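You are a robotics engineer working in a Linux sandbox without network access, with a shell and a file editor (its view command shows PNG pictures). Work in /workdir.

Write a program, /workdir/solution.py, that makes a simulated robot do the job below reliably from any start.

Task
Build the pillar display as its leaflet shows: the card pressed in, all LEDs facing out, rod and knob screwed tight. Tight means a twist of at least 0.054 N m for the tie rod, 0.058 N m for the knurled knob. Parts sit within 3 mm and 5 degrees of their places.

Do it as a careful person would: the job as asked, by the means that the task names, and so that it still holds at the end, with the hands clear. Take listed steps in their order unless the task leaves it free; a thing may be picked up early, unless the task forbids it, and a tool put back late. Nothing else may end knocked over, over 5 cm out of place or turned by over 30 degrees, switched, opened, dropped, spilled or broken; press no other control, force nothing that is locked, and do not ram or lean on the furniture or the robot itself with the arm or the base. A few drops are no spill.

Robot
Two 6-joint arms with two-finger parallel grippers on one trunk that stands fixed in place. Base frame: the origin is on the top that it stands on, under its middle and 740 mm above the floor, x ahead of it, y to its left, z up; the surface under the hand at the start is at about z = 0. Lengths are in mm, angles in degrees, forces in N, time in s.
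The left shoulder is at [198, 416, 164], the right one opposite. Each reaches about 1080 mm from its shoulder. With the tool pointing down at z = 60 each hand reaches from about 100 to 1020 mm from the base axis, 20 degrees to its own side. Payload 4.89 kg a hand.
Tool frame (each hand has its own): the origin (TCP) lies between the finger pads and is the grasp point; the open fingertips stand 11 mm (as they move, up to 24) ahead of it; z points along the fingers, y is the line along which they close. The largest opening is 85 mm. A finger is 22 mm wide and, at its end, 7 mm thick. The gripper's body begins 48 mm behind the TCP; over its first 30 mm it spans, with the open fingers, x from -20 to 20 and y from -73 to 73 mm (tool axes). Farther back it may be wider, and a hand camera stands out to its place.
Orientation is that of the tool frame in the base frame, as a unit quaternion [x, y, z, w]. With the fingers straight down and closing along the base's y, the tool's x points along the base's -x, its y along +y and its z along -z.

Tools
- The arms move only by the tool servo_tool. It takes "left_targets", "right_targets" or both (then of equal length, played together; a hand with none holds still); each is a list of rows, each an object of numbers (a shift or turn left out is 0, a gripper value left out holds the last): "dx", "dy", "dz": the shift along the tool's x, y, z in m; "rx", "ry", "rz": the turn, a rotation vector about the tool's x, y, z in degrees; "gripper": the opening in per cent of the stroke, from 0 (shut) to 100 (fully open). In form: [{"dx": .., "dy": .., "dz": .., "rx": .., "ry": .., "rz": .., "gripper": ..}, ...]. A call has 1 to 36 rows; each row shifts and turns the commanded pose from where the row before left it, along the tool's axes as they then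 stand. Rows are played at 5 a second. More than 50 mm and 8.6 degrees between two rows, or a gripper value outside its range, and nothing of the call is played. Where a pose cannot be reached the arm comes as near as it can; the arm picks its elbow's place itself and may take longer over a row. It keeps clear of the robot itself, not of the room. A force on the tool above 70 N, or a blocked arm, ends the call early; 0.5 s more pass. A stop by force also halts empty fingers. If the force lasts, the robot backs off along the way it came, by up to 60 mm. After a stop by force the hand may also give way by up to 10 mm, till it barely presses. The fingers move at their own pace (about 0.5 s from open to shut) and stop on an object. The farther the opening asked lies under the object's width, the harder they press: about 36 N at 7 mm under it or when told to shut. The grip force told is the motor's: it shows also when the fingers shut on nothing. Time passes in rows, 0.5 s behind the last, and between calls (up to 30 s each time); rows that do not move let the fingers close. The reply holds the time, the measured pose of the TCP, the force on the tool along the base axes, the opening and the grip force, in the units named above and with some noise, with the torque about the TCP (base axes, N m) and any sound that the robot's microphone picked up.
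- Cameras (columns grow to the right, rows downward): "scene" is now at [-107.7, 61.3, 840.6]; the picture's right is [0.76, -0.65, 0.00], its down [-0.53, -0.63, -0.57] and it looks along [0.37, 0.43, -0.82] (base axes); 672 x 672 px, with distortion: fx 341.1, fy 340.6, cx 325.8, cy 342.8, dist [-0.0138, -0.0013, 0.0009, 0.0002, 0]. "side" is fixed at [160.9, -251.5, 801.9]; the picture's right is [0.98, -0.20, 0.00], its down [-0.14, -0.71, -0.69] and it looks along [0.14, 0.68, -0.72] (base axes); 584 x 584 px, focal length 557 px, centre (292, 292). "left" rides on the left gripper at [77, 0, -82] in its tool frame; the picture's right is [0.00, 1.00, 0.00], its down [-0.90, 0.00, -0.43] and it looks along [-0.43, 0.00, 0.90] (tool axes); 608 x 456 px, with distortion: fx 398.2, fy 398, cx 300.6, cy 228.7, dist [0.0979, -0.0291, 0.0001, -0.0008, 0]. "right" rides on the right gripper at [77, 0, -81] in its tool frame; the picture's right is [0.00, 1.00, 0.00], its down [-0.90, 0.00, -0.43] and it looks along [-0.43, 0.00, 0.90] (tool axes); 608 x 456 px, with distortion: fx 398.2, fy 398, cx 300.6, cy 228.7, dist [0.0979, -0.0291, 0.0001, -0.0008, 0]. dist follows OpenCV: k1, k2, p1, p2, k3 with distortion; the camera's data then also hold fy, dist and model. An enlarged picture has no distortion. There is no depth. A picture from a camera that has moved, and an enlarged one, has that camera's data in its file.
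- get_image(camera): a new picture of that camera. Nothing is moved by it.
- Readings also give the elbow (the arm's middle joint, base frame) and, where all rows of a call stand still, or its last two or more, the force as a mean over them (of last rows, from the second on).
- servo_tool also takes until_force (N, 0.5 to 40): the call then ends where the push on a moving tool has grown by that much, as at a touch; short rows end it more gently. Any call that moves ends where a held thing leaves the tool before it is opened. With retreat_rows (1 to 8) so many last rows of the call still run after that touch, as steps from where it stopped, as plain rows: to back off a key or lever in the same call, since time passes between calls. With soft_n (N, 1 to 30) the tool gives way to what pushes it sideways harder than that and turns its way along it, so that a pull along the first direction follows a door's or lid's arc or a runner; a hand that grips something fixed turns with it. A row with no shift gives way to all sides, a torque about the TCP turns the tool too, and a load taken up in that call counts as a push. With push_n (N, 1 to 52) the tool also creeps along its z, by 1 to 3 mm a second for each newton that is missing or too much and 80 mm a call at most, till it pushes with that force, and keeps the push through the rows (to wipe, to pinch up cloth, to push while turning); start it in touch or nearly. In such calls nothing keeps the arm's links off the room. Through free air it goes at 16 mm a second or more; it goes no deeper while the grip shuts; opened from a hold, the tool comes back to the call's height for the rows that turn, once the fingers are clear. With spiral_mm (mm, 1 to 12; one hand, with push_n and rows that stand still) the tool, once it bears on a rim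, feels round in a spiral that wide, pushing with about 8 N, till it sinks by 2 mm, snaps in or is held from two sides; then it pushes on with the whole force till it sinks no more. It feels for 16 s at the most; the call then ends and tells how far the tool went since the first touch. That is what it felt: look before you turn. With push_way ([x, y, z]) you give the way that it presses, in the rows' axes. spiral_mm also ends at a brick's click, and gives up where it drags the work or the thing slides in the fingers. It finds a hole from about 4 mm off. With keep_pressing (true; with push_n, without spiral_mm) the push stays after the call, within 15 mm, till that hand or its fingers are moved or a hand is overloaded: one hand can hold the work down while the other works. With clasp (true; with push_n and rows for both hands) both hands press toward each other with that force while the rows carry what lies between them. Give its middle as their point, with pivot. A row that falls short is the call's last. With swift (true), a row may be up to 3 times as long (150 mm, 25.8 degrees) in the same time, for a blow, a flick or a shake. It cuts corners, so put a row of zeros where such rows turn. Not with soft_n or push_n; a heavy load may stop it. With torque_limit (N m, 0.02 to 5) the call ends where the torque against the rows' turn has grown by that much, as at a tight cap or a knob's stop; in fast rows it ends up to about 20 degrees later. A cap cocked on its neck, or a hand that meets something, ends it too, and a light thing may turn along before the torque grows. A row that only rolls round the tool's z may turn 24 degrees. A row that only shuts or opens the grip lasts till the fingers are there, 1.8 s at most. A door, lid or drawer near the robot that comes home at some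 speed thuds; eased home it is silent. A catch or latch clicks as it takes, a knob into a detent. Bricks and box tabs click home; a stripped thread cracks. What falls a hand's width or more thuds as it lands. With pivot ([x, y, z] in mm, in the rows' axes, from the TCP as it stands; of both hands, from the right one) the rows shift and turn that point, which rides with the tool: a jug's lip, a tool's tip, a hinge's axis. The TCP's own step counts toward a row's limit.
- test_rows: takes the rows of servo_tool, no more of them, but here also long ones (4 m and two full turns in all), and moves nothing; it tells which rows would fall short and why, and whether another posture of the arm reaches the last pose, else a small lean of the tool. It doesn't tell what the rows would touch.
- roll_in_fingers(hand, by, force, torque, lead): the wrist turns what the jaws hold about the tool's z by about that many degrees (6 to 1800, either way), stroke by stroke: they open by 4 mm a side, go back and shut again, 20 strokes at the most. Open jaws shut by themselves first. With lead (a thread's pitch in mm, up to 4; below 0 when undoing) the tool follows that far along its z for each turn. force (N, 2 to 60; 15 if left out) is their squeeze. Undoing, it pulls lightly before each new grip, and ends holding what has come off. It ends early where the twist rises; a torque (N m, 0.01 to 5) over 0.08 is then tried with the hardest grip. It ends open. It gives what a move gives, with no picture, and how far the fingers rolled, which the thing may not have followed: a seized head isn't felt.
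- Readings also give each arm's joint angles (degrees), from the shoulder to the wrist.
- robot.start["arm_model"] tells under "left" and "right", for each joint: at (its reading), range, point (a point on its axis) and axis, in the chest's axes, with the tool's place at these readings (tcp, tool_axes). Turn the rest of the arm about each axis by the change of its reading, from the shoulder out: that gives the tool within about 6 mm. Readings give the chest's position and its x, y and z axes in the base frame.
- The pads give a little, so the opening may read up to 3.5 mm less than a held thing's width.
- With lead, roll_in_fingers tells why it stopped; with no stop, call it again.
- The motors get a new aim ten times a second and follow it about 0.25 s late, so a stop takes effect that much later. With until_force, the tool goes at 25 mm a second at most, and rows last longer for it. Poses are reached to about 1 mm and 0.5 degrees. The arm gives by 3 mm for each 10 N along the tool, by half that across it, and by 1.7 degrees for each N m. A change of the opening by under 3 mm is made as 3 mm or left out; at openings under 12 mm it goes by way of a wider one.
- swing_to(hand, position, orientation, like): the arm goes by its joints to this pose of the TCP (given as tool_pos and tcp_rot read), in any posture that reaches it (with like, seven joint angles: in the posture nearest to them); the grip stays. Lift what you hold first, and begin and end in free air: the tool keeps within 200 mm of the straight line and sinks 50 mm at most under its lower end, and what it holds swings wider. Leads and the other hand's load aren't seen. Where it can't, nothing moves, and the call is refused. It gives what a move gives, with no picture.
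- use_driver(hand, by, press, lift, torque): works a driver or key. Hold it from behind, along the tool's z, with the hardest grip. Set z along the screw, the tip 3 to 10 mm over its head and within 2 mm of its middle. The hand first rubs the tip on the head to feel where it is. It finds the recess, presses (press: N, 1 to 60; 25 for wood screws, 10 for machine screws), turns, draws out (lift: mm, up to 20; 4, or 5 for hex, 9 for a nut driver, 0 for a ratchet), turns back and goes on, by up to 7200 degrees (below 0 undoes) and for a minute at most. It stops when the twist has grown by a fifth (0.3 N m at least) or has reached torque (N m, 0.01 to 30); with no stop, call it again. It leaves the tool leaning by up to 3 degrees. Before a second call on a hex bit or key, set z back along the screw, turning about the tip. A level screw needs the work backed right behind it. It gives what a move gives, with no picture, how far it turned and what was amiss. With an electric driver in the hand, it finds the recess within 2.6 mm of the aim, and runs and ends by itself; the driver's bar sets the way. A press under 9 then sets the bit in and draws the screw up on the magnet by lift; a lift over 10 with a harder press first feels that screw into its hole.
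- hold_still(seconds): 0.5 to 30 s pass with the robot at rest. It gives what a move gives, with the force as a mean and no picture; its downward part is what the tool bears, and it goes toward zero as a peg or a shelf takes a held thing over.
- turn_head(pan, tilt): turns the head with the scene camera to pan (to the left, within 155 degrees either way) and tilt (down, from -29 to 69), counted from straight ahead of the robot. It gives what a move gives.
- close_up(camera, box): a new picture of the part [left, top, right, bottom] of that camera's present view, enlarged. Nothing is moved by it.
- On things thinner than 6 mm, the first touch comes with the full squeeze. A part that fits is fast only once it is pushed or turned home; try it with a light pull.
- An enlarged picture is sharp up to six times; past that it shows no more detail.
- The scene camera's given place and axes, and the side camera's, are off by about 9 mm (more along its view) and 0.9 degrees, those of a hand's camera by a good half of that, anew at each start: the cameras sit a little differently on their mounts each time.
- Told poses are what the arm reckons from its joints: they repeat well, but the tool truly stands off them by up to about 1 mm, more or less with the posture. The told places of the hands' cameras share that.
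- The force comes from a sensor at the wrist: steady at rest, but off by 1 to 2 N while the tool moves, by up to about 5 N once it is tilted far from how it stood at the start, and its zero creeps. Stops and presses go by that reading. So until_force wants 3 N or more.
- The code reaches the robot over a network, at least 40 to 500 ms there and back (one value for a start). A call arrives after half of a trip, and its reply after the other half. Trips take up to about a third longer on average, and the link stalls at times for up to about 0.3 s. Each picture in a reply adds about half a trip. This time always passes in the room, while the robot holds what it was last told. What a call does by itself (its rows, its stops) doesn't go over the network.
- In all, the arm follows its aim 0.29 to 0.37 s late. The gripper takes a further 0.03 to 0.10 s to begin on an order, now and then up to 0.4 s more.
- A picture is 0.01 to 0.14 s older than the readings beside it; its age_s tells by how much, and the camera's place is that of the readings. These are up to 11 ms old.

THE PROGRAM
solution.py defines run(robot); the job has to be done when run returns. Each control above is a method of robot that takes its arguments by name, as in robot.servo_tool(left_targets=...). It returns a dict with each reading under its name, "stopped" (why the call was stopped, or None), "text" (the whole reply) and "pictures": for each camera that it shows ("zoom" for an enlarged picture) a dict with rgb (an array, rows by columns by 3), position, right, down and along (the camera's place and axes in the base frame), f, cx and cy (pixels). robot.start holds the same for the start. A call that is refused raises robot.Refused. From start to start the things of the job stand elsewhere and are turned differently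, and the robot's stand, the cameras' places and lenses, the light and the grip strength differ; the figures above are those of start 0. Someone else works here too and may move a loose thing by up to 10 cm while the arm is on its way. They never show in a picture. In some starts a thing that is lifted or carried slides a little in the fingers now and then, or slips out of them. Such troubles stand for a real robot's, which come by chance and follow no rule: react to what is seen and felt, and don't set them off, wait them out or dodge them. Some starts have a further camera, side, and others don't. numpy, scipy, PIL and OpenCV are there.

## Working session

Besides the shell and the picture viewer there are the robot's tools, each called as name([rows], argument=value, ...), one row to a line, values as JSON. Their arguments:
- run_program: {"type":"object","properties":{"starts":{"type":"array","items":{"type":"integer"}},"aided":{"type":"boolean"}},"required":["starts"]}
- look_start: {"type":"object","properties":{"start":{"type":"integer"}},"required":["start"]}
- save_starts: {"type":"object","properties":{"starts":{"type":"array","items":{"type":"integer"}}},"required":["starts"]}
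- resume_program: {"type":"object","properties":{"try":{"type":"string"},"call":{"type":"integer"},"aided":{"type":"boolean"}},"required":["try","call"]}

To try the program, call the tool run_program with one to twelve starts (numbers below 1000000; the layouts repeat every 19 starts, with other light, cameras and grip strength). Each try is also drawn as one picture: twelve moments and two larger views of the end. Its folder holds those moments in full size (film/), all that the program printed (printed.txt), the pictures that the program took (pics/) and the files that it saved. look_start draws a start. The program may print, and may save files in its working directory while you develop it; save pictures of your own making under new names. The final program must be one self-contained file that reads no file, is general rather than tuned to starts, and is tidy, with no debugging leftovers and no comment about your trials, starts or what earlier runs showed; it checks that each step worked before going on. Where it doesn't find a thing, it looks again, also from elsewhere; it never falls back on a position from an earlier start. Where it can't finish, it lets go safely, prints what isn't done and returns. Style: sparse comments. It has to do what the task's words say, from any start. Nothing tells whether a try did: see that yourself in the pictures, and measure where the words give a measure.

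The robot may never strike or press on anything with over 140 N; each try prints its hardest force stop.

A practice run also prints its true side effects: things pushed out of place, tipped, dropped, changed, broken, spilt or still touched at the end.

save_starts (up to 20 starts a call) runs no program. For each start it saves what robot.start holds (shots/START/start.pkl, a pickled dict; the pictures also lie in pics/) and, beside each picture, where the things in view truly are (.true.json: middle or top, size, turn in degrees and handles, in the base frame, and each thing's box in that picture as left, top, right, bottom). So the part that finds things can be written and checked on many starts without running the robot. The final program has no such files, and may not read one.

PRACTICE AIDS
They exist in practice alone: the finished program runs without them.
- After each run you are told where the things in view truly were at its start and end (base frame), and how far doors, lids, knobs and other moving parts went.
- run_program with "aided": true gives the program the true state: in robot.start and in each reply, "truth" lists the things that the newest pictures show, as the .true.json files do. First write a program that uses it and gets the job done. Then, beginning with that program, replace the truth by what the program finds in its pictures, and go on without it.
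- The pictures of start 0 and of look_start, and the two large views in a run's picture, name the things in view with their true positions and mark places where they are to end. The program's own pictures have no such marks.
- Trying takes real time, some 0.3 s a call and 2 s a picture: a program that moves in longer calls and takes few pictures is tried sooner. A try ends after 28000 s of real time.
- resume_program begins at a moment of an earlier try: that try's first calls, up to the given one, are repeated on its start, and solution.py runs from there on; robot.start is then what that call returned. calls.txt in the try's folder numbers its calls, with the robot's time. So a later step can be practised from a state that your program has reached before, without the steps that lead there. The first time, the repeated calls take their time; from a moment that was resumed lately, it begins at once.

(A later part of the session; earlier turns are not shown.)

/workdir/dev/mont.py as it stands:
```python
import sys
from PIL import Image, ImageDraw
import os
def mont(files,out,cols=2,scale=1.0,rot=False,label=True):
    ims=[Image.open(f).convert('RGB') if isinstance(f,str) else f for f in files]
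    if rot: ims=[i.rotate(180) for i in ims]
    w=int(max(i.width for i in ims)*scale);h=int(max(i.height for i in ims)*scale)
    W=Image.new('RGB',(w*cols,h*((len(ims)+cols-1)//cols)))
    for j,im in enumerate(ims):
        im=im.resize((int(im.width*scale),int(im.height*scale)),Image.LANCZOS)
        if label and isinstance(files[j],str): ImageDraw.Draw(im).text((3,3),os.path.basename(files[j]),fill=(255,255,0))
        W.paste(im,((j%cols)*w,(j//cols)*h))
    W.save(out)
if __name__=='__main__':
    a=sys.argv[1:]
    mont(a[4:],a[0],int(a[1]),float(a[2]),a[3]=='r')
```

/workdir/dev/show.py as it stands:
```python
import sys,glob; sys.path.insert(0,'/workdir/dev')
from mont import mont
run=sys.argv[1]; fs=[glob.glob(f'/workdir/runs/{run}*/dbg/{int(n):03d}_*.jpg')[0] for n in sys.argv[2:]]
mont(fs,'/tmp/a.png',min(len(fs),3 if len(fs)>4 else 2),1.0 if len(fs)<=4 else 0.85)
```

```bash
cd /workdir && cat dev/inject.py dev/notes.py; ls runs | tail -20
```

```text
import copy,traceback
PLAN=dict(drop=0.2,slide=0.0,kinds=dict(card=2.5,rod=2.5,cap=2,knob=4),mover=0.15)
def run(robot):
    job=Job(robot); start_notes(job); rig=job.rig
    rng=np.random.default_rng(int(abs(robot.start['right_tool_pos'][1])*10+robot.start['pictures']['scene']['rgb'].sum()%1000))
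    S=dict(mode=None,done=set(),stage='')
    take,move,aim,insert=job.take,rig.move,job.aim,job.insert
    def drop(arm):
        S['mode']=None; note('INJECT drop',arm.held.kind,np.round(arm.T[:3,3]))
        rig.servo(arm,[{'gripper':min((arm.opening+4)/0.852,100)},{},{},{},{},{}]); rig.servo(arm,[{'gripper':0}])
        raise Dropped('injected')
    def take2(o):
        part,arm,kind=o.part,o.arm,o.part.kind; S['stage']='take'; S['mode']=None
        fresh=id(part) not in S['done']; u=rng.random(); w0=(PLAN['kinds'] or {}).get(kind,1)
        if fresh and u<PLAN['slide'] and kind not in('cap','knob'):
            G=o.grasp; s=rng.uniform(0.15,1)*{'card':15,'rod':42,'post':27,'module':24}[kind]
            aside=apply(G.G,(0,0,PAD))[0]; w=rng.uniform(-1,1)*s/12
            fake=copy.copy(G); fake.G=shift(z=s)@G.G@shift(z=PAD)@turn(y=w)@shift(z=-PAD)
            if kind=='module':
                P=apply(shift(z=s)@G.G,(0,0,PAD)); w=-math.copysign(rng.uniform(0.1,0.4)*s,aside); fake.G=shift(*P)@turn(y=-w)@shift(*-P)@shift(z=s)@G.G
            if kind=='rod' and s>26: fake.width=6
            o.grasp=fake
            try: r=take(o)
            finally: o.grasp=G
            S['done'].add(id(part)); part.local=part.local@fake.G@inv(G.G); note('INJECT slide',kind,f'{s:.0f} {w:.1f}'); return r
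        r=take(o); S['done'].add(id(part))
        if fresh and rng.random()<PLAN['drop']*w0: S['mode']=rng.choice(['travel'])
        if S['mode']=='lift' : move(arm,shift(*rng.uniform(-4,4,2),rng.uniform(-15,5))@arm.aim); drop(arm)
        return r
    def move2(arm,poses,*a,**k):
        P=np.array(poses).reshape(-1,4,4)
        if S['mode']=='travel' and arm.held and len(P)>4 and norm(P[-1,:2,3]-arm.T[:2,3])>60:
            move(arm,P[:rng.integers(len(P)//4+1,len(P)*3//4+1)],*a,**k); drop(arm)
        return move(arm,poses,*a,**k)
    def insert2(o):
        if S['mode']: drop(o.arm)
        return insert(o)
    look=job.sight.look
    def look2(arms,thing,*a,**k):
        if thing not in job.sight.unchecked and (thing.kind,) not in S['done'] and rng.random()<PLAN['mover']:
            S['done'].add((thing.kind,)); d=rng.uniform(25,100)*turn(z=rng.uniform(0,360))[:2,0]; w=rng.uniform(-25,25)
            thing.local=shift(*d)@thing.local@turn(z=w); note('INJECT mover',thing.kind,d.round(),round(w))
        return look(arms,thing,*a,**k)
    job.sight.look=look2
    job.take,rig.move,job.insert=take2,move2,insert2
    try: job.build(); print('built')
    except Trouble as t: print('Stopped',t,job.todo); note('STOP',t)
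    except Exception: print(traceback.format_exc()[-900:]); note('CRASH')
    job.withdraw()
    import resource; print('MB',resource.getrusage(resource.RUSAGE_SELF).ru_maxrss//1024,'cpu',round(time.process_time()))
import pickle,time,os
np.set_printoptions(precision=2,suppress=True,linewidth=200)
NOTES={'n':0,'job':None,'log':None}
def start_notes(job):
    NOTES['job']=job; NOTES['log']=open('log.txt','w'); NOTES['trace']=open('trace.txt','w'); NOTES['t0']=time.time(); os.makedirs('dbg',exist_ok=True)
def note(*a,match=None,view=None,more=None,pose=None,extra=None):
    job=NOTES['job']; a=list(a)
    if job is None: return
    if match is not None or view is not None:
        NOTES['n']+=1; name=f"dbg/{NOTES['n']:03d}_{a[0]}_{a[1]}"; v=view or match.view
        im=np.clip(v.rgb*1.5,0,255).astype(np.uint8)
        if match is not None:
            for p,f in zip(match.pixels(match.x),match.fits): cv2.circle(im,tuple((p*16).astype(int)),16,(255,255,0) if f else (255,0,255),-1,cv2.LINE_AA,4)
            a+=[f'n={len(match.points)} s={match.support():.2f}',match.x]
        a+=[f"#{NOTES['n']}"]
        if pose is not None:
            g=Thing(a[1],pose)
            for p,q in v.project(apply(pose,edges_of(g,v.T[:3,3]))): cv2.line(im,tuple((p*16).astype(int)),tuple((q*16).astype(int)),(255,255,0),1,cv2.LINE_AA,4)
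        cv2.imwrite(name+'.jpg',im[...,::-1],[cv2.IMWRITE_JPEG_QUALITY,88])
        th=job.world.things
        pickle.dump(dict(rgb=v.rgb.astype(np.uint8),f=v.f,centre=v.centre,told=v.told,eye=None if v.arm is None else v.arm.eye,screens=v.screens,balls=v.balls,ends=job.sight.ends,
            things=[(t.kind,t.T,th.index(t.parent) if t.parent in th else ('arm' if t.parent else None)) for t in th],
            chosen=[] if match is None else [th.index(t) for t in match.things if t in th],frame=None if match is None else match.frame,truth=NOTES.get('truth'),extra=extra or NOTES.get('extra'),pose=pose,more=[dict(rgb=w.rgb.astype(np.uint8),f=w.f,centre=w.centre,T=w.T,screens=w.screens,balls=w.balls) for w in more or []]),open(name+'.pkl','wb'))
    print(f"{job.rig.reply['time_s']:.0f}",*a,file=NOTES['log'],flush=True)
def trace(rig,arm,rows,options):
    if NOTES['job'] is None: return
    r=rig.reply
    print(r['time_s'],arm.name[0],len(rows),options,arm.T[:3,3],arm.opening,r[arm.name+'_wrist_force'],(r['stopped'] or '')[:110],r.get('heard',''),{k:v for k,v in r.items() if k not in rig.robot.start and k not in ('heard','stopped','truth') and 'mean' not in k} or '',file=NOTES['trace'],flush=True)
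def errs(arm,goal,n):
    if NOTES['job'] is None: return
    f=lambda A,B:np.r_[A[:3,3]-B[:3,3],Rotation.from_matrix(A[:3,:3]@B[:3,:3].T).as_rotvec(degrees=True)].round(3).tolist()
    print(repr((arm.name,n,f(goal,arm.aim),f(arm.T,goal),arm.config(arm.T).round(3).tolist())),file=open('errs.txt','a'))

TRUE={'card':'player card','rod':'tie rod','post':'corner post','module':'narrow led module','cap':'pillar cap','knob':'knurled knob','base':'pillar base','holder':'post holder','rack':'module holder'}
class Spy:
    def __init__(self,robot): self.r=robot
    def __getattr__(self,k):
        f=getattr(self.r,k)
        if k!='close_up': return f
        def g(**a):
            r=f(**a); NOTES['truth']=r.get('truth'); return r
        return g
def truth(part,T=None):
    if T is not None: part=Thing(part.kind,T)
    t=NOTES.get('truth')
    if not t: return ''
    if isinstance(t,dict): t=t.get('things',[])
    mid=apply(part.T,part.shape.bounds.mean(0))
    c=[(np.array(x['centre'])-mid,x) for x in t if x['name']==TRUE[part.kind]]
    if not c: return 'TRUE none'
    d,x=min(c,key=lambda e:norm(e[0]))
    return f"TRUE {np.round(d@part.T[:3,:3],1)} tilt {x.get('tilt')}"
040_start64
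040_start68
040_start71
040_start73
040_start78
040_start79
040_start80
040_start81
041_start71
042_start71
042_start78
042_start80
042_start96
042_start98
043_start58
043_start68
043_start71
043_start78
043_start79
043_start80
```

```bash
cd /workdir && grep -v " spot \| cal \| orient " runs/043_start68/log.txt | tail -60 | cut -c1-220
```

```text
695 hand post 1 [ 0.11 -0.01 -0.38 -0.   -0.2  -0.  ] TRUE [-0.4  0.  -0.8] tilt 0 n=103 s=0.00 [0. 0. 0. 0. 0. 0.] #49
701 look base n=581 s=0.85 [0.14 0.01 0.58 0.   0.   0.04] #50
701 hand post 1 [-0.02  0.01 -0.17  0.   -0.06 -0.  ] TRUE [ 0.4  0.1 -0.1] tilt 0 n=103 s=0.00 [0. 0. 0. 0. 0. 0.] #51
706 over post [0 0] [-0.43  0.47 24.6   0.08  0.21 -0.02]
709 touch post True [-0.65  0.28  0.2   0.    0.13 -0.02] [-0.8 -0.9  1.3] TRUE [ 0.1 21.8 55.7] tilt 0
709 there base n=465 s=0.78 [-0.29 -0.2   0.36 -0.05  0.07 -0.07] #52
713 seated post TRUE [-0.2  0.1 -0.1] tilt 0 n=121 s=0.93 [-0.05 -0.17  0.01  0.07 -0.24  0.04] #53
713 choose post left 4.6 base [-38.  38.  14.] 15 15
719 look holder n=103 s=0.93 [ 0.13  0.13  0.19  0.    0.   -0.02] #54
724 pin post 0.00 [-0.12 -0.2   0.11  0.07 -0.17  0.07] TRUE [0.1 0.5 0.2] tilt 0 n=133 s=0.94 [-0.19 -0.23  0.11  0.07 -0.17  0.07] #55
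730 seize post False 14.9 [ 0.1   0.16  0.25  0.04  0.06 -0.22] [-0.91 -0.97  1.24]
733 hand post 1 [-0.29  0.    0.05 -0.    0.08  0.  ] TRUE [-0.2 -0.3  0.2] tilt 0 n=116 s=0.00 [0. 0. 0. 0. 0. 0.] #56
740 look base n=542 s=0.85 [ 0.19 -0.17  0.23  0.    0.   -0.11] #57
740 hand post 1 [-0.19 -0.   -0.03 -0.    0.08 -0.  ] TRUE [ 0.2 -0.  -0.4] tilt 0 n=115 s=0.00 [0. 0. 0. 0. 0. 0.] #58
747 over post [0 0] [ 0.13 -0.28 25.51 -0.13 -0.19  0.11]
750 touch post True [-0.07 -0.28  0.01 -0.13 -0.19  0.11] [-1.4 -0.5  1.2] TRUE [-39.3  22.1  57.4] tilt 0
750 there base n=196 s=0.91 [-0.16  0.2   0.46  0.07  0.21 -0.03] #59
753 seated post TRUE [0.1 0.  0.3] tilt 0 n=133 s=0.91 [-0.3  -0.02  0.3   0.01 -0.2  -0.04] #60
753 choose module left 7.2 base [  0. -38.  34.] 13 22
761 look rack n=70 s=0.95 [-0.14 -0.15  0.02  0.    0.    0.01] #61
766 pin module 0.98 [-0.69  0.05  0.48  0.27  0.26  0.31] TRUE [-0.2 -0.3 -0.5] tilt 0 n=147 s=0.72 [-0.58 -0.06  0.48  0.27  0.26  0.31] #62
766 pin module -0.87 [   2.93    0.09   -0.03    0.15    0.47 -179.71] TRUE [3.5 0.2 0. ] tilt 0 n=159 s=0.63 [-2.89  0.03 -0.03 -0.3   0.1   0.29] #63
773 seize module False 13.2 [ 0.04 -0.04  0.04 -0.07  0.14  0.03] [-1.09  0.4   1.16]
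775 hand module 1 [ 0.13 -0.01  0.08  0.    0.12 -0.  ] TRUE [-0.8  0.4 -1. ] tilt 0 n=216 s=0.00 [0. 0. 0. 0. 0. 0.] #64
786 look base n=659 s=0.86 [ 0.03  0.    0.6   0.    0.   -0.05] #65
786 hand module 1 [0.11 0.   1.47 0.   0.18 0.  ] TRUE [-1.3 -0.2 -2.6] tilt 0 n=215 s=0.00 [0. 0. 0. 0. 0. 0.] #66
791 over module [0 0] [ -0.14  -0.29 125.86  -0.05   0.26   0.23]
801 touch module True [ 0.3  -0.5   1.58 -0.06  0.34 -0.26] [-0.6 -1.   1.7] TRUE [ -2.  -21.6 154.8] tilt 0
801 there base n=409 s=0.88 [ 0.12 -0.14  0.11 -0.04 -0.1  -0.07] #67
805 seated module TRUE [-0.5  0.2 -0.6] tilt 0 n=59 s=0.65 [-0.12 -0.23  0.76 -0.02  0.23 -0.2 ] #68
805 choose module left 7.4 base [38. -0. 34.] 13 22
807 INJECT mover rack [-33. -45.] -4
815 look rack n=83 s=0.03 [-10.56   0.67   0.06   0.     0.    -3.14] #69
819 locate rack [326. 319.] 1.44 #70
819 trouble the rack has to be looked at again
819 choose module left 7.4 base [38. -0. 34.] 13 22
826 look rack n=82 s=0.95 [-0.77  0.49  0.38  0.    0.    0.3 ] #71
830 locate rack [359. 364.] 1.36 #72
830 trouble the rack has to be looked at again
830 choose module left 7.4 base [38. -0. 34.] 13 22
835 look rack n=84 s=0.95 [-0.72 -0.02  0.29  0.    0.    0.25] #73
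839 locate rack [358. 364.] 1.14 #74
839 trouble the rack has to be looked at again
839 choose module left 7.4 base [38. -0. 34.] 13 22
845 look rack n=83 s=0.95 [-0.43  0.36  0.57  0.    0.    0.27] #75
849 locate rack [359. 364.] 0.98 #76
852 locate rack [429. 434.] 0.99 #77
852 trouble the rack has to be looked at again
852 choose module left 6.8 base [38. -0. 34.] 13 22
857 look rack n=82 s=0.51 [0.39 4.69 0.23 0.   0.   0.13] #78
861 locate rack [409. 357.] 1.03 #79
861 trouble the rack has to be looked at again
861 choose module left 7.4 base [38. -0. 34.] 13 22
868 look rack n=84 s=0.95 [-0.81  0.12  0.55  0.    0.    0.27] #80
872 locate rack [359. 364.] 0.82 #81
875 locate rack [429. 434.] 0.85 #82
879 locate rack [289. 294.] 0.85 #83
883 locate rack [200 400] 0.85 #84
888 locate rack [200 650] 0.85 #85
888 STOP the rack has to be looked at again
```

```bash
cd /workdir && awk '$1>=805' runs/043_start68/log.txt | grep " orient \| look " | cut -c1-200 | head -30; cat src/e_find.py
```

```text
815 look rack n=83 s=0.03 [-10.56   0.67   0.06   0.     0.    -3.14] #69
826 look rack n=82 s=0.95 [-0.77  0.49  0.38  0.    0.    0.3 ] #71
826 orient rack 0 0.49 0.14
826 orient rack 180 0.37 0.03
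835 look rack n=84 s=0.95 [-0.72 -0.02  0.29  0.    0.    0.25] #73
835 orient rack 0 0.60 0.13
835 orient rack 180 0.37 0.03
845 look rack n=83 s=0.95 [-0.43  0.36  0.57  0.    0.    0.27] #75
845 orient rack 0 0.50 0.13
845 orient rack 180 0.36 0.03
857 look rack n=82 s=0.51 [0.39 4.69 0.23 0.   0.   0.13] #78
857 orient rack 0 0.35 0.24
857 orient rack 180 0.26 0.03
868 look rack n=84 s=0.95 [-0.81  0.12  0.55  0.    0.    0.27] #80
868 orient rack 0 0.51 0.15
868 orient rack 180 0.37 0.03


# ---------------------------------------------------------------- finding things on the table

CELL = 2.5
SURE = {'base': 0.7, 'holder': 0.6, 'rack': 0.42, 'cap': 0.65, 'knob': 0.75}  # the score of a plain find
# The height of a thing's top, its half sizes, its colour, and the turns that have to be told apart.
TOPS = {'base': (34, 65, 65, 'dark', (0, 90, 180, 270)), 'holder': (28, 80, 55, 'light', (0, 180)),
        'rack': (28, 50, 105, 'light', (0, 180)), 'cap': (12, 49.5, 49.5, 'red', (0,)), 'knob': (17, 14, 14, 'dark', (0,))}


def ramp(value, low, high):
    return np.clip((value - low) / (high - low), 0, 1)


@lru_cache(8)
def colours(view):
    """How far each pixel is the teal mat, or something of another colour that stands on it."""
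    r, g, b = np.log(cv2.GaussianBlur(np.float32(view.rgb), (0, 0), 0.9) + 4).transpose(2, 0, 1)
    warm, blue = r - g, b - g
    teal = (warm < -0.22) & (np.abs(blue + 0.03) < 0.13)
    warm, blue = (c - (np.median(c[teal]) if teal.mean() > 0.02 else d) for c, d in ((warm, -0.35), (blue, 0)))
    mat = (1 - ramp(warm, 0.1, 0.24)) * (1 - ramp(np.abs(blue), 0.09, 0.18)) * ramp(warm, -0.5, -0.3)
    sums = cv2.resize(np.dstack([mat * g, mat]), None, fx=0.125, fy=0.125, interpolation=cv2.INTER_AREA)
    sums = cv2.resize(cv2.GaussianBlur(sums, (0, 0), 5) + 1e-3 * sums.mean((0, 1)), g.shape[::-1])
    bright = g - sums[..., 0] / (sums[..., 1] + 1e-9)
    red = ramp(warm, 0.65, 0.95)
    grey = (1 - mat) * (1 - red) * ramp(warm, 0, 0.15)
    found = {'mat': mat, 'red': red, 'dark': grey * ramp(bright, 0, -0.25), 'light': grey * ramp(bright, -0.3, -0.05),
             'blue': ramp(blue, 0.12, 0.3), 'green': ramp(blue, -0.1, -0.25) * ramp(warm, 0.4, 0.25),
             'brass': ramp(blue, -0.3, -0.5) * ramp(warm, 0.25, 0.4)}
    return {name: np.float32(image) for name, image in found.items()}


class Plan:
    """A picture redrawn as seen from above, true for what lies at height z."""

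    def __init__(self, view, z, region, cell=CELL):
        xs, ys = (np.arange(low, high, cell) for low, high in region)
        self.points = np.stack(np.broadcast_arrays(xs[None], ys[:, None], float(z)), -1)
        self.view, self.uv, self.cell = view, view.project(self.points), cell
        self.valid = view.inside(self.uv, 1)

    def __getitem__(self, colour):
        return self.view.sample(colours(self.view)[colour], self.uv)

    def mean(self, image, hx, hy, yaw, inner, outer):
        """The mean, about each cell, over the band between two distances from a turned rectangle."""
        reach = math.ceil((math.hypot(hx, hy) + outer) / self.cell)
        x, y = np.meshgrid(*[np.arange(-reach, reach + 1) * self.cell] * 2)
        c, s = math.cos(math.radians(yaw or 0)), math.sin(math.radians(yaw or 0))
        d = np.hypot(x, y) - hx if yaw is None else np.maximum(np.abs(c * x + s * y) - hx, np.abs(c * y - s * x) - hy)
        band = ramp(d - inner, -self.cell / 2, self.cell / 2) * ramp(outer - d, -self.cell / 2, self.cell / 2)
        return cv2.filter2D(image, -1, band / band.sum(), borderType=cv2.BORDER_CONSTANT)

    def peaks(self, scores, yaws, count, apart):
        best, which = np.max(scores, 0), np.argmax(scores, 0)
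        for _ in range(count):
            k = np.unravel_index(best.argmax(), best.shape)
            yield float(best[k]), flat(*self.points[k][:2], yaws[which[k]] or 0)
            best = np.where(norm(self.points - self.points[k]) < apart, -1, best)


def detect(view, thing, riders, region):
    """Places at which the picture may show a thing that stands on the table, as (score, pose)."""
    z, hx, hy, colour, _ = TOPS[thing.kind]
    plan = Plan(view, z, region)
    if not plan.valid.any():
        return []
    own, mat, kind = plan[colour], plan['mat'], thing.kind
    filled = (1 - mat) * plan.valid
    if kind == 'knob':
        yaws = [None]
        scores = [plan.mean(own, hx, hy, None, -20, -2) * plan.mean(mat, hx, hy, None, 7, 16)]
    else:
        yaws = range(0, 90 if hx == hy else 180, 4)
        ring = mat if kind != 'base' else (1 - own) * plan.valid
        scores = [(plan.mean(0.6 * own + 0.4 * filled, hx, hy, a, -20, -1) + plan.mean(ring, hx, hy, a, 1, 10) - 1)
                  * np.sqrt(np.abs(plan.mean(own, hx, hy, a, -200, 0))) for a in yaws]
    found = [(score, *orient(view, thing, riders, T)) for score, T in plan.peaks(scores, yaws, 5, hx) if score > 0.12]
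    return [(math.sqrt(score * support) / SURE[kind], T) for score, support, T in found]


def orient(view, thing, riders, T, reach=7.0):
    """Fits a thing near T, turned each way that its outline allows; gives the best (support, pose)."""
    kept, found, turning = thing.local, [], thing.kind != 'knob'
    for a in TOPS[thing.kind][4]:
        thing.local = T @ turn(z=a)
        match = Match(view, [thing] + riders, thing.local).search((reach, reach, 0, 0, 0, 0.6 * reach * turning))
        match.refine((8, 8, 6 * turning, 0, 0, 5 * turning))
        thing.local = level(match.T)
        support = match.support()
        if thing.kind == 'rack' and riders:
            support = max(support + 0.5 * np.clip(greenness(view, riders), -0.1, 0.1), 0)
            support *= 0.3 + 0.7 * ramp(min(match.support(module) for module in riders), 0.1, 0.35)
        found.append((support * likeness(view, thing, riders), thing.local))
        note('orient', thing.kind, a, f'{match.support():.2f} {found[-1][0]:.2f}') if reach < 5 else 0  # DBG
    thing.local = kept
    return max(found, key=lambda f: f[0])


def level(T):
    return flat(T[0, 3], T[1, 3], yaw_of(T))


def greenness(view, modules):
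    """How much greener the modules' top edges are at the back than at the LEDs; below zero if they face the other way."""
    sides = [np.concatenate([apply(m.T, [(x, y, 119.5) for x in range(-20, 21, 4)]) for m in modules]) for y in (3.5, -4)]
    seen = view.visible(sides[0], []) & view.visible(sides[1], [])
    back, front = (np.log(view.colour(points)) @ (-0.5, 1, -0.5) for points in sides)
    return float(np.median((back - front)[seen])) if seen.any() else 0.0


def tint(view, part, screens=()):
    """How far the card shows blue, or the rod brass, where it should be, from 0 to 1; None if it is hidden."""
    sign, points = 1, [(x, 0, z) for x in (-17, 17) for z in range(28, 58, 4)] + [(x, 0, 56) for x in range(-15, 16, 5)]
    if part.kind == 'rod':
        sign, points = -1, [(0, 0, z) for z in range(30, 120, 6)]
    points = apply(part.T, points)
    points = points[view.visible(points, list(screens))]
    if len(points) > 3:
        return ramp(np.percentile(np.log(view.colour(points)) @ (0, -sign, sign), 70), 0.14, 0.3)


def likeness(view, thing, riders):
    """Whether the marks that tell a thing's kind and its front are where they should be, from 0 to 1."""
    def screens(but=None):
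        return [(t.T, t.shape.screens) for t in [thing] + riders if t is not but]

    def seen(things, points):
        points = np.concatenate([apply(t.T, points) for t in things])
        return points[view.visible(points, screens())]
    if thing.kind == 'holder':
        tints = [tint(view, t, screens(t)) for t in riders if t.kind != 'post']
        return 0.4 + 0.6 * np.mean([0.5 if t is None else t for t in tints] or [1])
    if thing.kind == 'base':
        slot = seen([thing], lattice(range(-18, 19, 4), (13.5, 20.5), (42,)))
        top = seen([thing], lattice((-55, -20, 20, 55), (-55, -20, 55), (34,)))
        if min(len(slot), len(top)) < 3:
            return 0.8
        return 0.3 + 0.7 * ramp(np.median(np.log(view.colour(slot))) - np.median(np.log(view.colour(top))), 0.05, 0.3)
    if thing.kind == 'rack' and riders:
        faces = seen(riders, lattice((-22, 0, 22), (-6.5, 6.5), (40, 60, 80, 100, 112)))
        own = np.maximum(colours(view)['dark'], colours(view)['green'])
        return 0.3 + 0.7 * ramp(view.sample(own, view.project(faces)).mean(), 0.15, 0.4) if len(faces) else 0.8
    return 1.0


def table_ends(views):
    """The far, left and right ends of the mat, which reaches at least as far as the arms' feet."""
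    region = ((-100, 1300), (-1800, 1800))
    plans = [Plan(v, 0, region, 10) for v in views]
    mat = np.max([cv2.erode((p['mat'] > 0.6).astype(np.uint8), np.ones((3, 3))) for p in plans], 0)
    count, labels, stats, _ = cv2.connectedComponentsWithStats(mat)
    large = np.isin(labels, [k for k in range(1, count) if stats[k, cv2.CC_STAT_AREA] > 150])
    x, y = plans[0].points[large][:, :2].T
    return np.percentile(x, 99.7) + 10, max(np.percentile(y, 99.8) + 10, 500), min(np.percentile(y, 0.2) - 10, -500)


def bare_mat(views, region, cell=5):
    """A plan of the table, with where any of the views shows the mat and where something light."""
    plans = [Plan(v, 0, region, cell) for v in views]
    doubts = [np.ones((1 + 2 * round(25 / cell) * (v.arm is None),) * 2) for v in views]
    mat = np.max([cv2.erode(p['mat'], doubt) for p, doubt in zip(plans, doubts)], 0)
    return plans[0], mat, np.max([p['light'] for p in plans], 0)


def find_leaflet(views, things, region):
    """The middle of the leaflet's front edge, with x pointing to its back; None if it is not seen."""
    plan, mat, light = bare_mat(views, region)
    for thing in things:
        mat[box_distances(plan.points, thing.T, thing.shape.boxes) < 8] = 1
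    paper, yaws, scores = (0.4 + 0.6 * light) * (1 - mat), range(-16, 17, 2), []
    for yaw in yaws:
        def mean(image, x, y, hx, hy):
            offset = apply(turn(z=yaw), (x, y, 0))[:2] / plan.cell
            return cv2.warpAffine(plan.mean(image, hx, hy, yaw, -200, 0), np.c_[np.eye(2), -offset], image.shape[::-1])
        scores.append(mean(paper, 20, 0, 20, 210) + mean(paper, 80, 0, 40, 210) + mean(mat, -15, 0, 15, 210)
                      + 0.25 * (mean(mat, 15, 230, 15, 20) + mean(mat, 15, -230, 15, 20)))
    score, T = next(plan.peaks(scores, yaws, 1, 0))
    return T if score > 1.8 else None
```

```bash
cd /workdir && python3 dev/show.py 043_start68 71 73 72 && cat src/d_view.py
```

```text
# ---------------------------------------------------------------- pictures

MOUNT = shift(76.85, 0, -81.6) @ turn(y=-25.4) @ turn(z=90)
HAND_FOCAL, HAND_CENTRE, HAND_SIZE = 398.0, np.array([300.6, 228.7]), np.array([608.0, 456.0])


class View:
    """An undistorted picture with the pose of its camera, and the boxes and balls of the robot that hide things."""

    def __init__(self, rgb, f, centre, told, arm=None, screens=(), balls=np.zeros((0, 4))):
        self.rgb, self.f, self.centre, self.told = np.asarray(rgb, np.uint8), f, np.array(centre), told
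        self.arm, self.screens, self.balls = arm, list(screens), balls

    @property
    @lru_cache(8)
    def smooth(self):
        return cv2.GaussianBlur(np.float32(self.rgb), (0, 0), 0.8)

    @lru_cache(12)
    def tensor(self, blur):
        image = cv2.GaussianBlur(np.log(np.float32(self.rgb) + 15), (0, 0), blur)
        gx, gy = (cv2.Sobel(image, cv2.CV_32F, *d) * blur / 4 for d in ((1, 0), (0, 1)))
        return np.stack([(gx * gx).sum(2), 2 * (gx * gy).sum(2), (gy * gy).sum(2)], -1)

    @property
    def T(self):
        return self.told if self.arm is None else self.told @ self.arm.eye

    def pixels(self, points):
        """The pixels of points given in the camera's frame."""
        return points[..., :2] / np.maximum(points[..., 2:], 1) * self.f + self.centre

    def project(self, points):
        return self.pixels(apply(inv(self.T), points))

    def inside(self, uv, margin=3):
        return ((uv >= margin) & (uv < np.array(self.rgb.shape[1::-1]) - 1 - margin)).all(-1)

    def visible(self, points, screens):
        """Which points are in the picture and not hidden by the boxes."""
        eye, seen = self.T[:3, 3], self.inside(self.project(points), 5)
        rays, centres = (points - eye) / norm(points - eye)[:, None], self.balls[:, :3] - eye
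        along = np.clip(rays @ centres.T, 0, norm(points - eye)[:, None])
        seen &= (norm(rays[:, None] * along[..., None] - centres) > self.balls[:, 3]).all(1)
        for T, boxes in screens + self.screens:
            p, e = apply(inv(T), points), apply(inv(T), eye)
            ray = (e - p) / norm(e - p)[:, None] + 1e-9
            a, b = ((boxes[:, None, 0] + 0.35 - p) / ray), ((boxes[:, None, 1] - 0.35 - p) / ray)
            enter, leave = np.minimum(a, b).max(-1), np.maximum(a, b).min(-1)
            seen &= ~((enter < leave) & (leave > 0) & (enter < norm(e - p))).any(0)
        return seen

    def sample(self, image, uv):
        uv = np.asarray(uv, np.float32)
        grid = uv.reshape(len(uv), -1, 2)
        values = np.concatenate([cv2.remap(image, part[..., 0], part[..., 1], cv2.INTER_LINEAR)
                                 for part in np.array_split(grid, len(grid) // 30000 + 1)])
        return values.reshape(uv.shape[:-1] + image.shape[2:])

    def strength(self, uv, normals, blur):
        """How clearly an edge with these normals shows at the pixels, from 0 to 1."""
        xx, xy, yy = np.moveaxis(self.sample(self.tensor(round(4 * blur) / 4), uv), -1, 0)
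        nx, ny = np.moveaxis(normals, -1, 0)
        across = np.sqrt(np.maximum(xx * nx * nx + xy * nx * ny + yy * ny * ny, 0))
        return across / (across + 2 * np.sqrt(np.maximum(xx + yy - across ** 2, 0)) + 0.08)

    def colour(self, points):
        return self.sample(self.smooth, self.project(points)) + 4


def edges_of(thing, eye):
    """A thing's edges in its own frame, with the outlines of its round pieces as seen from eye."""
    edges = list(thing.shape.edges)
    e = apply(inv(thing.T), eye)
    bearing, distance = math.atan2(e[1], e[0]), max(math.hypot(e[0], e[1]), 1e-6)
    for r, foot, top in thing.shape.rounds:
        half = math.acos(min(r / distance, 1))
        for z in (foot, top):
            facing = (e[2] > top) if z == top else (e[2] < foot)
            span = math.pi if facing else half
            angles = bearing + np.linspace(-span, span, 13 if facing else 7)
            rim = np.c_[r * np.cos(angles), r * np.sin(angles), np.full(len(angles), z)]
            edges += list(np.stack([rim[:-1], rim[1:]], 1)) if span > 0.1 else []
        for a in (bearing - half, bearing + half) if half > 0.1 else ():
            edges.append([(r * math.cos(a), r * math.sin(a), z) for z in (foot, top)])
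    return np.array(edges, float).reshape(-1, 2, 3)


class Match:
    """Lays the edges of some things, moved together about a frame, over those in a picture.

    With along, only the edges that run that way are used.
    """

    def __init__(self, view, things, frame, others=(), along=None):
        self.view, self.things, self.frame = view, things, frame
        self.x = np.zeros(6)
        points, tangents, owners = [], [], []
        for k, thing in enumerate(things):
            edges = apply(thing.T, edges_of(thing, view.T[:3, 3]))
            lengths = norm(np.diff(view.project(edges), axis=1)[:, 0])
            for (a, b), length in zip(edges, lengths):
                count = min(int(1.1 * math.sqrt(max(length - 2, 0))), 30)
                points += [a + (b - a) * (i + 0.75) / (count + 0.5) for i in range(count)]
                tangents += [(b - a) / norm(b - a)] * count
                owners += [k] * count
        points, tangents = np.reshape(points, (-1, 3)), np.reshape(tangents, (-1, 3))
        screens = [(t.T, t.shape.screens) for t in things] + [(t.T, t.shape.boxes + [[-1.5], [1.5]]) for t in others]
        seen = view.visible(points, screens)
        if along is not None:
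            seen &= np.abs(tangents @ along) > 0.7
        self.owners = np.array(owners, int)[seen]
        self.points = apply(inv(frame), points[seen])
        self.tangents = tangents[seen] @ frame[:3, :3]
        self.fits = np.zeros(len(self.points), bool)
        self.scale = view.f / np.median(norm(points - view.T[:3, 3])) if len(points) else 1.0

    @property
    def T(self):
        return self.frame @ twist(self.x)

    @property
    def change(self):
        """The motion, in the base frame, that takes the things to where they were seen."""
        return self.T @ inv(self.frame)

    def pixels(self, x, points=None):
        return self.view.project(apply(self.frame @ twist(x), self.points if points is None else points))

    def normals(self):
        t = self.pixels(self.x, self.points + 0.1 * self.tangents) - self.pixels(self.x)
        return t[:, ::-1] * (-1, 1) / np.maximum(norm(t), 1e-9)[:, None]

    def search(self, reach, step=1.2):
        """Tries every twist within reach, on a grid that moves the edges by step at a time."""
        if len(self.points) < 5:
            return self
        grid, moves, uv = [], [], self.pixels(self.x)
        step = max(step * self.scale, 1.5)
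        for axis in np.nonzero(reach)[0]:
            moves.append(self.pixels(self.x + np.eye(6)[axis]) - uv)
            count = min(math.ceil(reach[axis] * np.percentile(norm(moves[-1]), 80) / step), 14)
            grid.append(np.linspace(-reach[axis], reach[axis], 2 * count + 1))
        grid = np.array(list(itertools.product(*grid)))
        pick = slice(None, None, len(uv) // 250 + 1)
        tried = uv[pick] + np.einsum('ga,anj->gnj', grid, np.array(moves)[:, pick])
        score = self.view.strength(tried, self.normals()[pick], step / 2).mean(1)
        score *= 1 - 0.04 * ((grid / np.abs(grid).max(0)) ** 2).sum(1)
        self.x[np.nonzero(reach)[0]] += grid[score.argmax()]
        return self

    def find_edges(self, reach):
        """For each point, the best edge across it within reach (pixels)."""
        uv, n = self.pixels(self.x), self.normals()
        across, along = np.arange(-math.ceil(reach) - 1.5, math.ceil(reach) + 1.6, 0.5), np.arange(-2, 3)
        grid = uv[:, None, None] + n[:, None, None] * across[:, None, None] \
            + (n[:, ::-1] * (1, -1))[:, None, None] * along[:, None]
        profile = self.view.sample(self.view.smooth, grid).mean(2)
        slope = norm(profile[:, 3:] - profile[:, :-3]) / 1.5
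        across = (across[3:] + across[:-3])[1:-1] / 2
        middle = slope[:, 1:-1]
        peaks = (middle >= slope[:, :-2]) & (middle > slope[:, 2:]) & (middle > 1.8)
        score = peaks * middle * np.exp(-0.5 * (across / (0.7 * reach)) ** 2)
        k, rows = score.argmax(1), np.arange(len(uv))
        a, b, c = slope[rows, k], slope[rows, k + 1], slope[rows, k + 2]
        self.targets = uv + n * (across[k] + 0.25 * np.clip((a - c) / (a - 2 * b + c - 1e-9), -1, 1))[:, None]
        self.across, self.found = n, (score.max(1) > 0) & self.view.inside(uv, 4)

    def errors(self, uv):
        return ((uv - self.targets) * self.across).sum(1)

    def refine(self, sigma, reaches=(1.8, 1.0, 0.6)):
        refine([self], sigma, reaches)
        return self

    def support(self, thing=None):
        """The share of the visible edge that the picture bears out."""
        fits = self.fits if thing is None else self.fits[self.owners == self.things.index(thing)]
        return fits.sum() / (len(fits) + 4)


def refine(matches, sigma, reaches=(1.8, 1.0, 0.6)):
    """Least squares over the twist that the matches share; sigma is how far each of its parts is thought to be off."""
    matches, sigma = [m for m in matches if len(m.points) >= 5], np.array(sigma, float)
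    free = np.eye(6)[sigma > 0]
    for reach, least in zip(reaches, np.linspace(3, 1.5, len(reaches))):
        spans = [max(reach * m.scale, least) for m in matches]
        for m, span in zip(matches, spans):
            m.find_edges(span)

        def residuals(v):
            e = np.concatenate([4 * m.errors(m.pixels(v @ free))[m.found] / span for m, span in zip(matches, spans)])
            return np.r_[np.sign(e) * np.sqrt(np.log1p(e ** 2) / 3), v / sigma[sigma > 0]]
        if matches and len(free):
            x = least_squares(residuals, free @ matches[0].x, method='lm').x @ free
            for m in matches:
                m.x = x.copy()
    for m in matches:
        m.fits = m.found & (np.abs(m.errors(m.pixels(m.x))) < max(0.8, 0.3 * m.scale))
```

View /tmp/a.png

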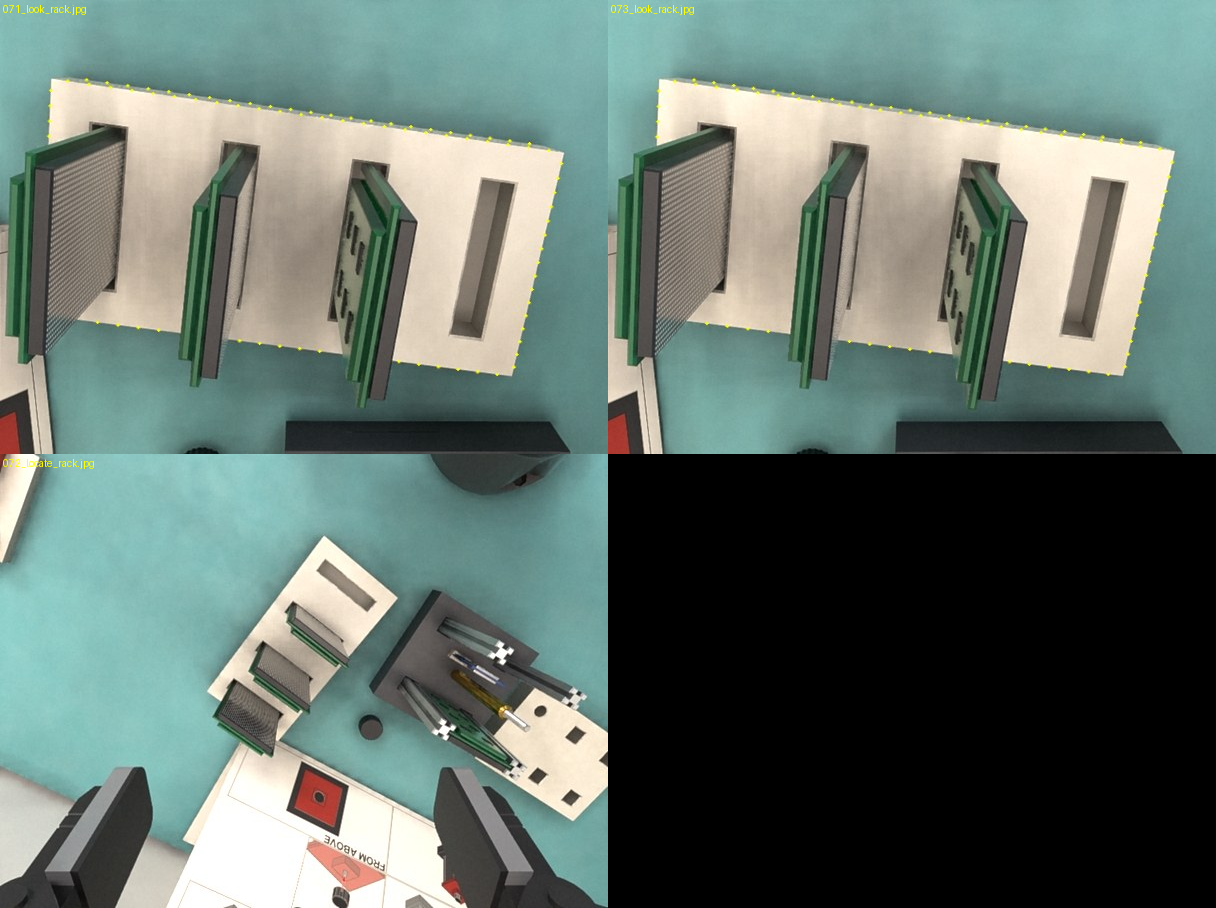

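```bash
cd /workdir && grep -v " spot \| cal \| orient " runs/043_start79/log.txt | tail -32 | cut -c1-220; tail -14 runs/043_start79/trace.txt | cut -c1-260
```

```text
272 pin2 card 0.51 [ 0.02 -0.04  0.06 -0.43  0.1   0.1 ] TRUE [ 0.8  0.6 -0.3] tilt 90 n=202 s=0.76 [0.3  0.61 0.44 0.   0.   0.  ] #18
278 seize card False 40.0 [ 0.11 -0.64  0.53  0.05  0.18 -0.02] [-0.18 -0.03  0.73]
286 hand card 1 [ 0.    0.99 -0.08  0.84 -0.    0.  ] TRUE [-0.5 -1.1 -0.5] tilt 90 n=145 s=0.00 [0. 0. 0. 0. 0. 0.] #19
290 over card [0 0] [ 0.34  5.85 -0.23 -0.15 -0.03 -0.13]
292 touch card True [ 0.34  1.15  0.05 -0.15 -0.03 -0.13] [-0.7 -0.4  0. ] TRUE [-0.7 31.3 -0.3] tilt 90
295 seated card TRUE [ 0.4  0.5 -1. ] tilt 90 n=199 s=0.70 [-0.26 -0.56  0.6   0.38 -0.1   0.05] #20
328 far card [175. 131.] 0.73 0.73 0.72 #21
352 near card 0.59 TRUE [ 0.1  0.2 -1. ] tilt 90 #22
352 found card None True 0 [174.77 131.03   3.99  85.34  35.17  35.52] TRUE [ 0.1  0.2 -1. ] tilt 90
352 choose card right 35.7 base [ 0. 17. 36.] 40 65
366 pin2 card 0.65 [ 0.04 -0.25  0.06 -0.33 -0.05 -0.32] TRUE [-0.1 -0.2 -1. ] tilt 90 n=202 s=0.81 [0.01 0.   0.04 0.   0.   0.  ] #23
372 seize card False 40.0 [-0.26  0.37  0.33 -0.24  0.1   0.11] [-1.26  0.01  2.4 ]
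384 look base n=118 s=0.85 [ 1.03 -0.51  0.23  0.    0.    0.15] #24
384 hand card 1 [ 0.   -0.24 -0.01 -0.47  0.    0.  ] TRUE [-0.7  0.5 -0.3] tilt 1 n=141 s=0.00 [0. 0. 0. 0. 0. 0.] #25
390 over card [0 0] [ 0.53 -0.72 11.49  0.08 -0.19  0.1 ]
392 touch card True [ 0.05 -0.3   3.24 -0.08  0.11  0.02] [-1.9  3.8 -3.9] TRUE [-23.5   0.4  39.5] tilt 1
392 there base n=180 s=0.88 [-0.48 -0.32  0.38 -0.33 -0.22 -0.26] #26
395 card 15 0.1 snap [-2.1  1.7  0.5]
397 card -0.2 [-2.4  2.7  1.8]
401 choose rod left 0.6 base [ 0.  0. 26.] 12 0
402 INJECT mover holder [-59.  -0.] -1
402 trouble no place to look from
402 choose rod left 0.6 base [ 0.  0. 26.] 12 0
402 trouble no place to look from
402 choose rod left 0.6 base [ 0.  0. 26.] 12 0
402 trouble no place to look from
402 choose rod left 0.6 base [ 0.  0. 26.] 12 0
402 trouble no place to look from
402 choose rod left 0.6 base [ 0.  0. 26.] 12 0
402 trouble no place to look from
402 choose rod left 0.6 base [ 0.  0. 26.] 12 0
402 STOP no place to look from
374.6 r 8 {} [204.3 113.6  57.8] 40.0 [-0.4, 0.2, -0.6]   {"right joints allow a turn about the tool's z of": [80.0, -270.0]}
382.8 r 36 {} [233.8 207.2 119.5] 40.0 [-2.0, 2.5, 0.3]   {"right joints allow a turn about the tool's z of": [310.0, -30.0]}
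383.9 r 2 {} [233.8 207.3 119.7] 40.0 [-2.0, 2.4, 0.4]   {"right joints allow a turn about the tool's z of": [310.0, -30.0]}
387.0 r 5 {} [242.2 228.6 114.8] 40.0 [-2.1, 2.2, 0.1]   {"right joints allow a turn about the tool's z of": [310.0, -30.0]}
389.6 r 9 {'until_force': 6.0} [242.4 228.9  88. ] 40.0 [-1.9, 2.3, 0.7]   {"right joints allow a turn about the tool's z of": [310.0, -30.0]}
391.2 r 8 {'until_force': 6} [241.8 228.5  80. ] 40.0 [-1.4, 3.4, -3.9] stopped in row 5 (right hand): the force on the tool changed by as much as was asked; the commanded pose now l  {"right joints allow a turn about the tool's z of": [310.0, -30.0], 'stopped
392.4 r 6 {'until_force': 6} [241.8 228.8  79.8] 40.0 [-1.9, 3.8, -3.9] stopped in row 3 (right hand): the force on the tool changed by as much as was asked; the commanded pose now l  {"right joints allow a turn about the tool's z of": [310.0, -30.0], 'stopped
394.7 r 7 {'until_force': 15} [242.1 228.6  76.2] 40.0 [-2.1, 1.7, 0.5] stopped in row 6 (right hand): the force on the tool changed by as much as was asked; the commanded pose now l snap {"right joints allow a turn about the tool's z of": [310.0, -30.0], 'sto
396.0 r 6 {'until_force': 10} [242.1 228.6  76.1] 40.0 [-2.3, 2.3, 1.4] stopped in row 4 (right hand): the force on the tool changed by as much as was asked; the commanded pose now l  {"right joints allow a turn about the tool's z of": [310.0, -30.0], 'stopped
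397.3 r 6 {'until_force': 10} [242.1 228.6  76.1] 40.0 [-2.4, 2.7, 1.8] stopped in row 3 (right hand): the force on the tool changed by as much as was asked; the commanded pose now l  {"right joints allow a turn about the tool's z of": [310.0, -30.0], 'stopped
398.5 r 1 {} [242.2 228.6  76.1] 47.5 [-1.5, 2.4, 0.4]   {"right joints allow a turn about the tool's z of": [310.0, -30.0]}
400.6 r 7 {} [241.9 228.2 139.1] 47.5 [-1.9, 2.5, -0.3]   {"right joints allow a turn about the tool's z of": [310.0, -30.0]}
401.9 l 1 {} [-288.8   84.4  728.6] 85.3 [-2.1, -0.1, -2.1]   {"left joints allow a turn about the tool's z of": [170.0, -170.0]}
434.8 r 11 {} [241.6 228.9 260. ] 47.5 [-1.8, 2.2, -0.1]   {"right joints allow a turn about the tool's z of": [310.0, -30.0]}
```

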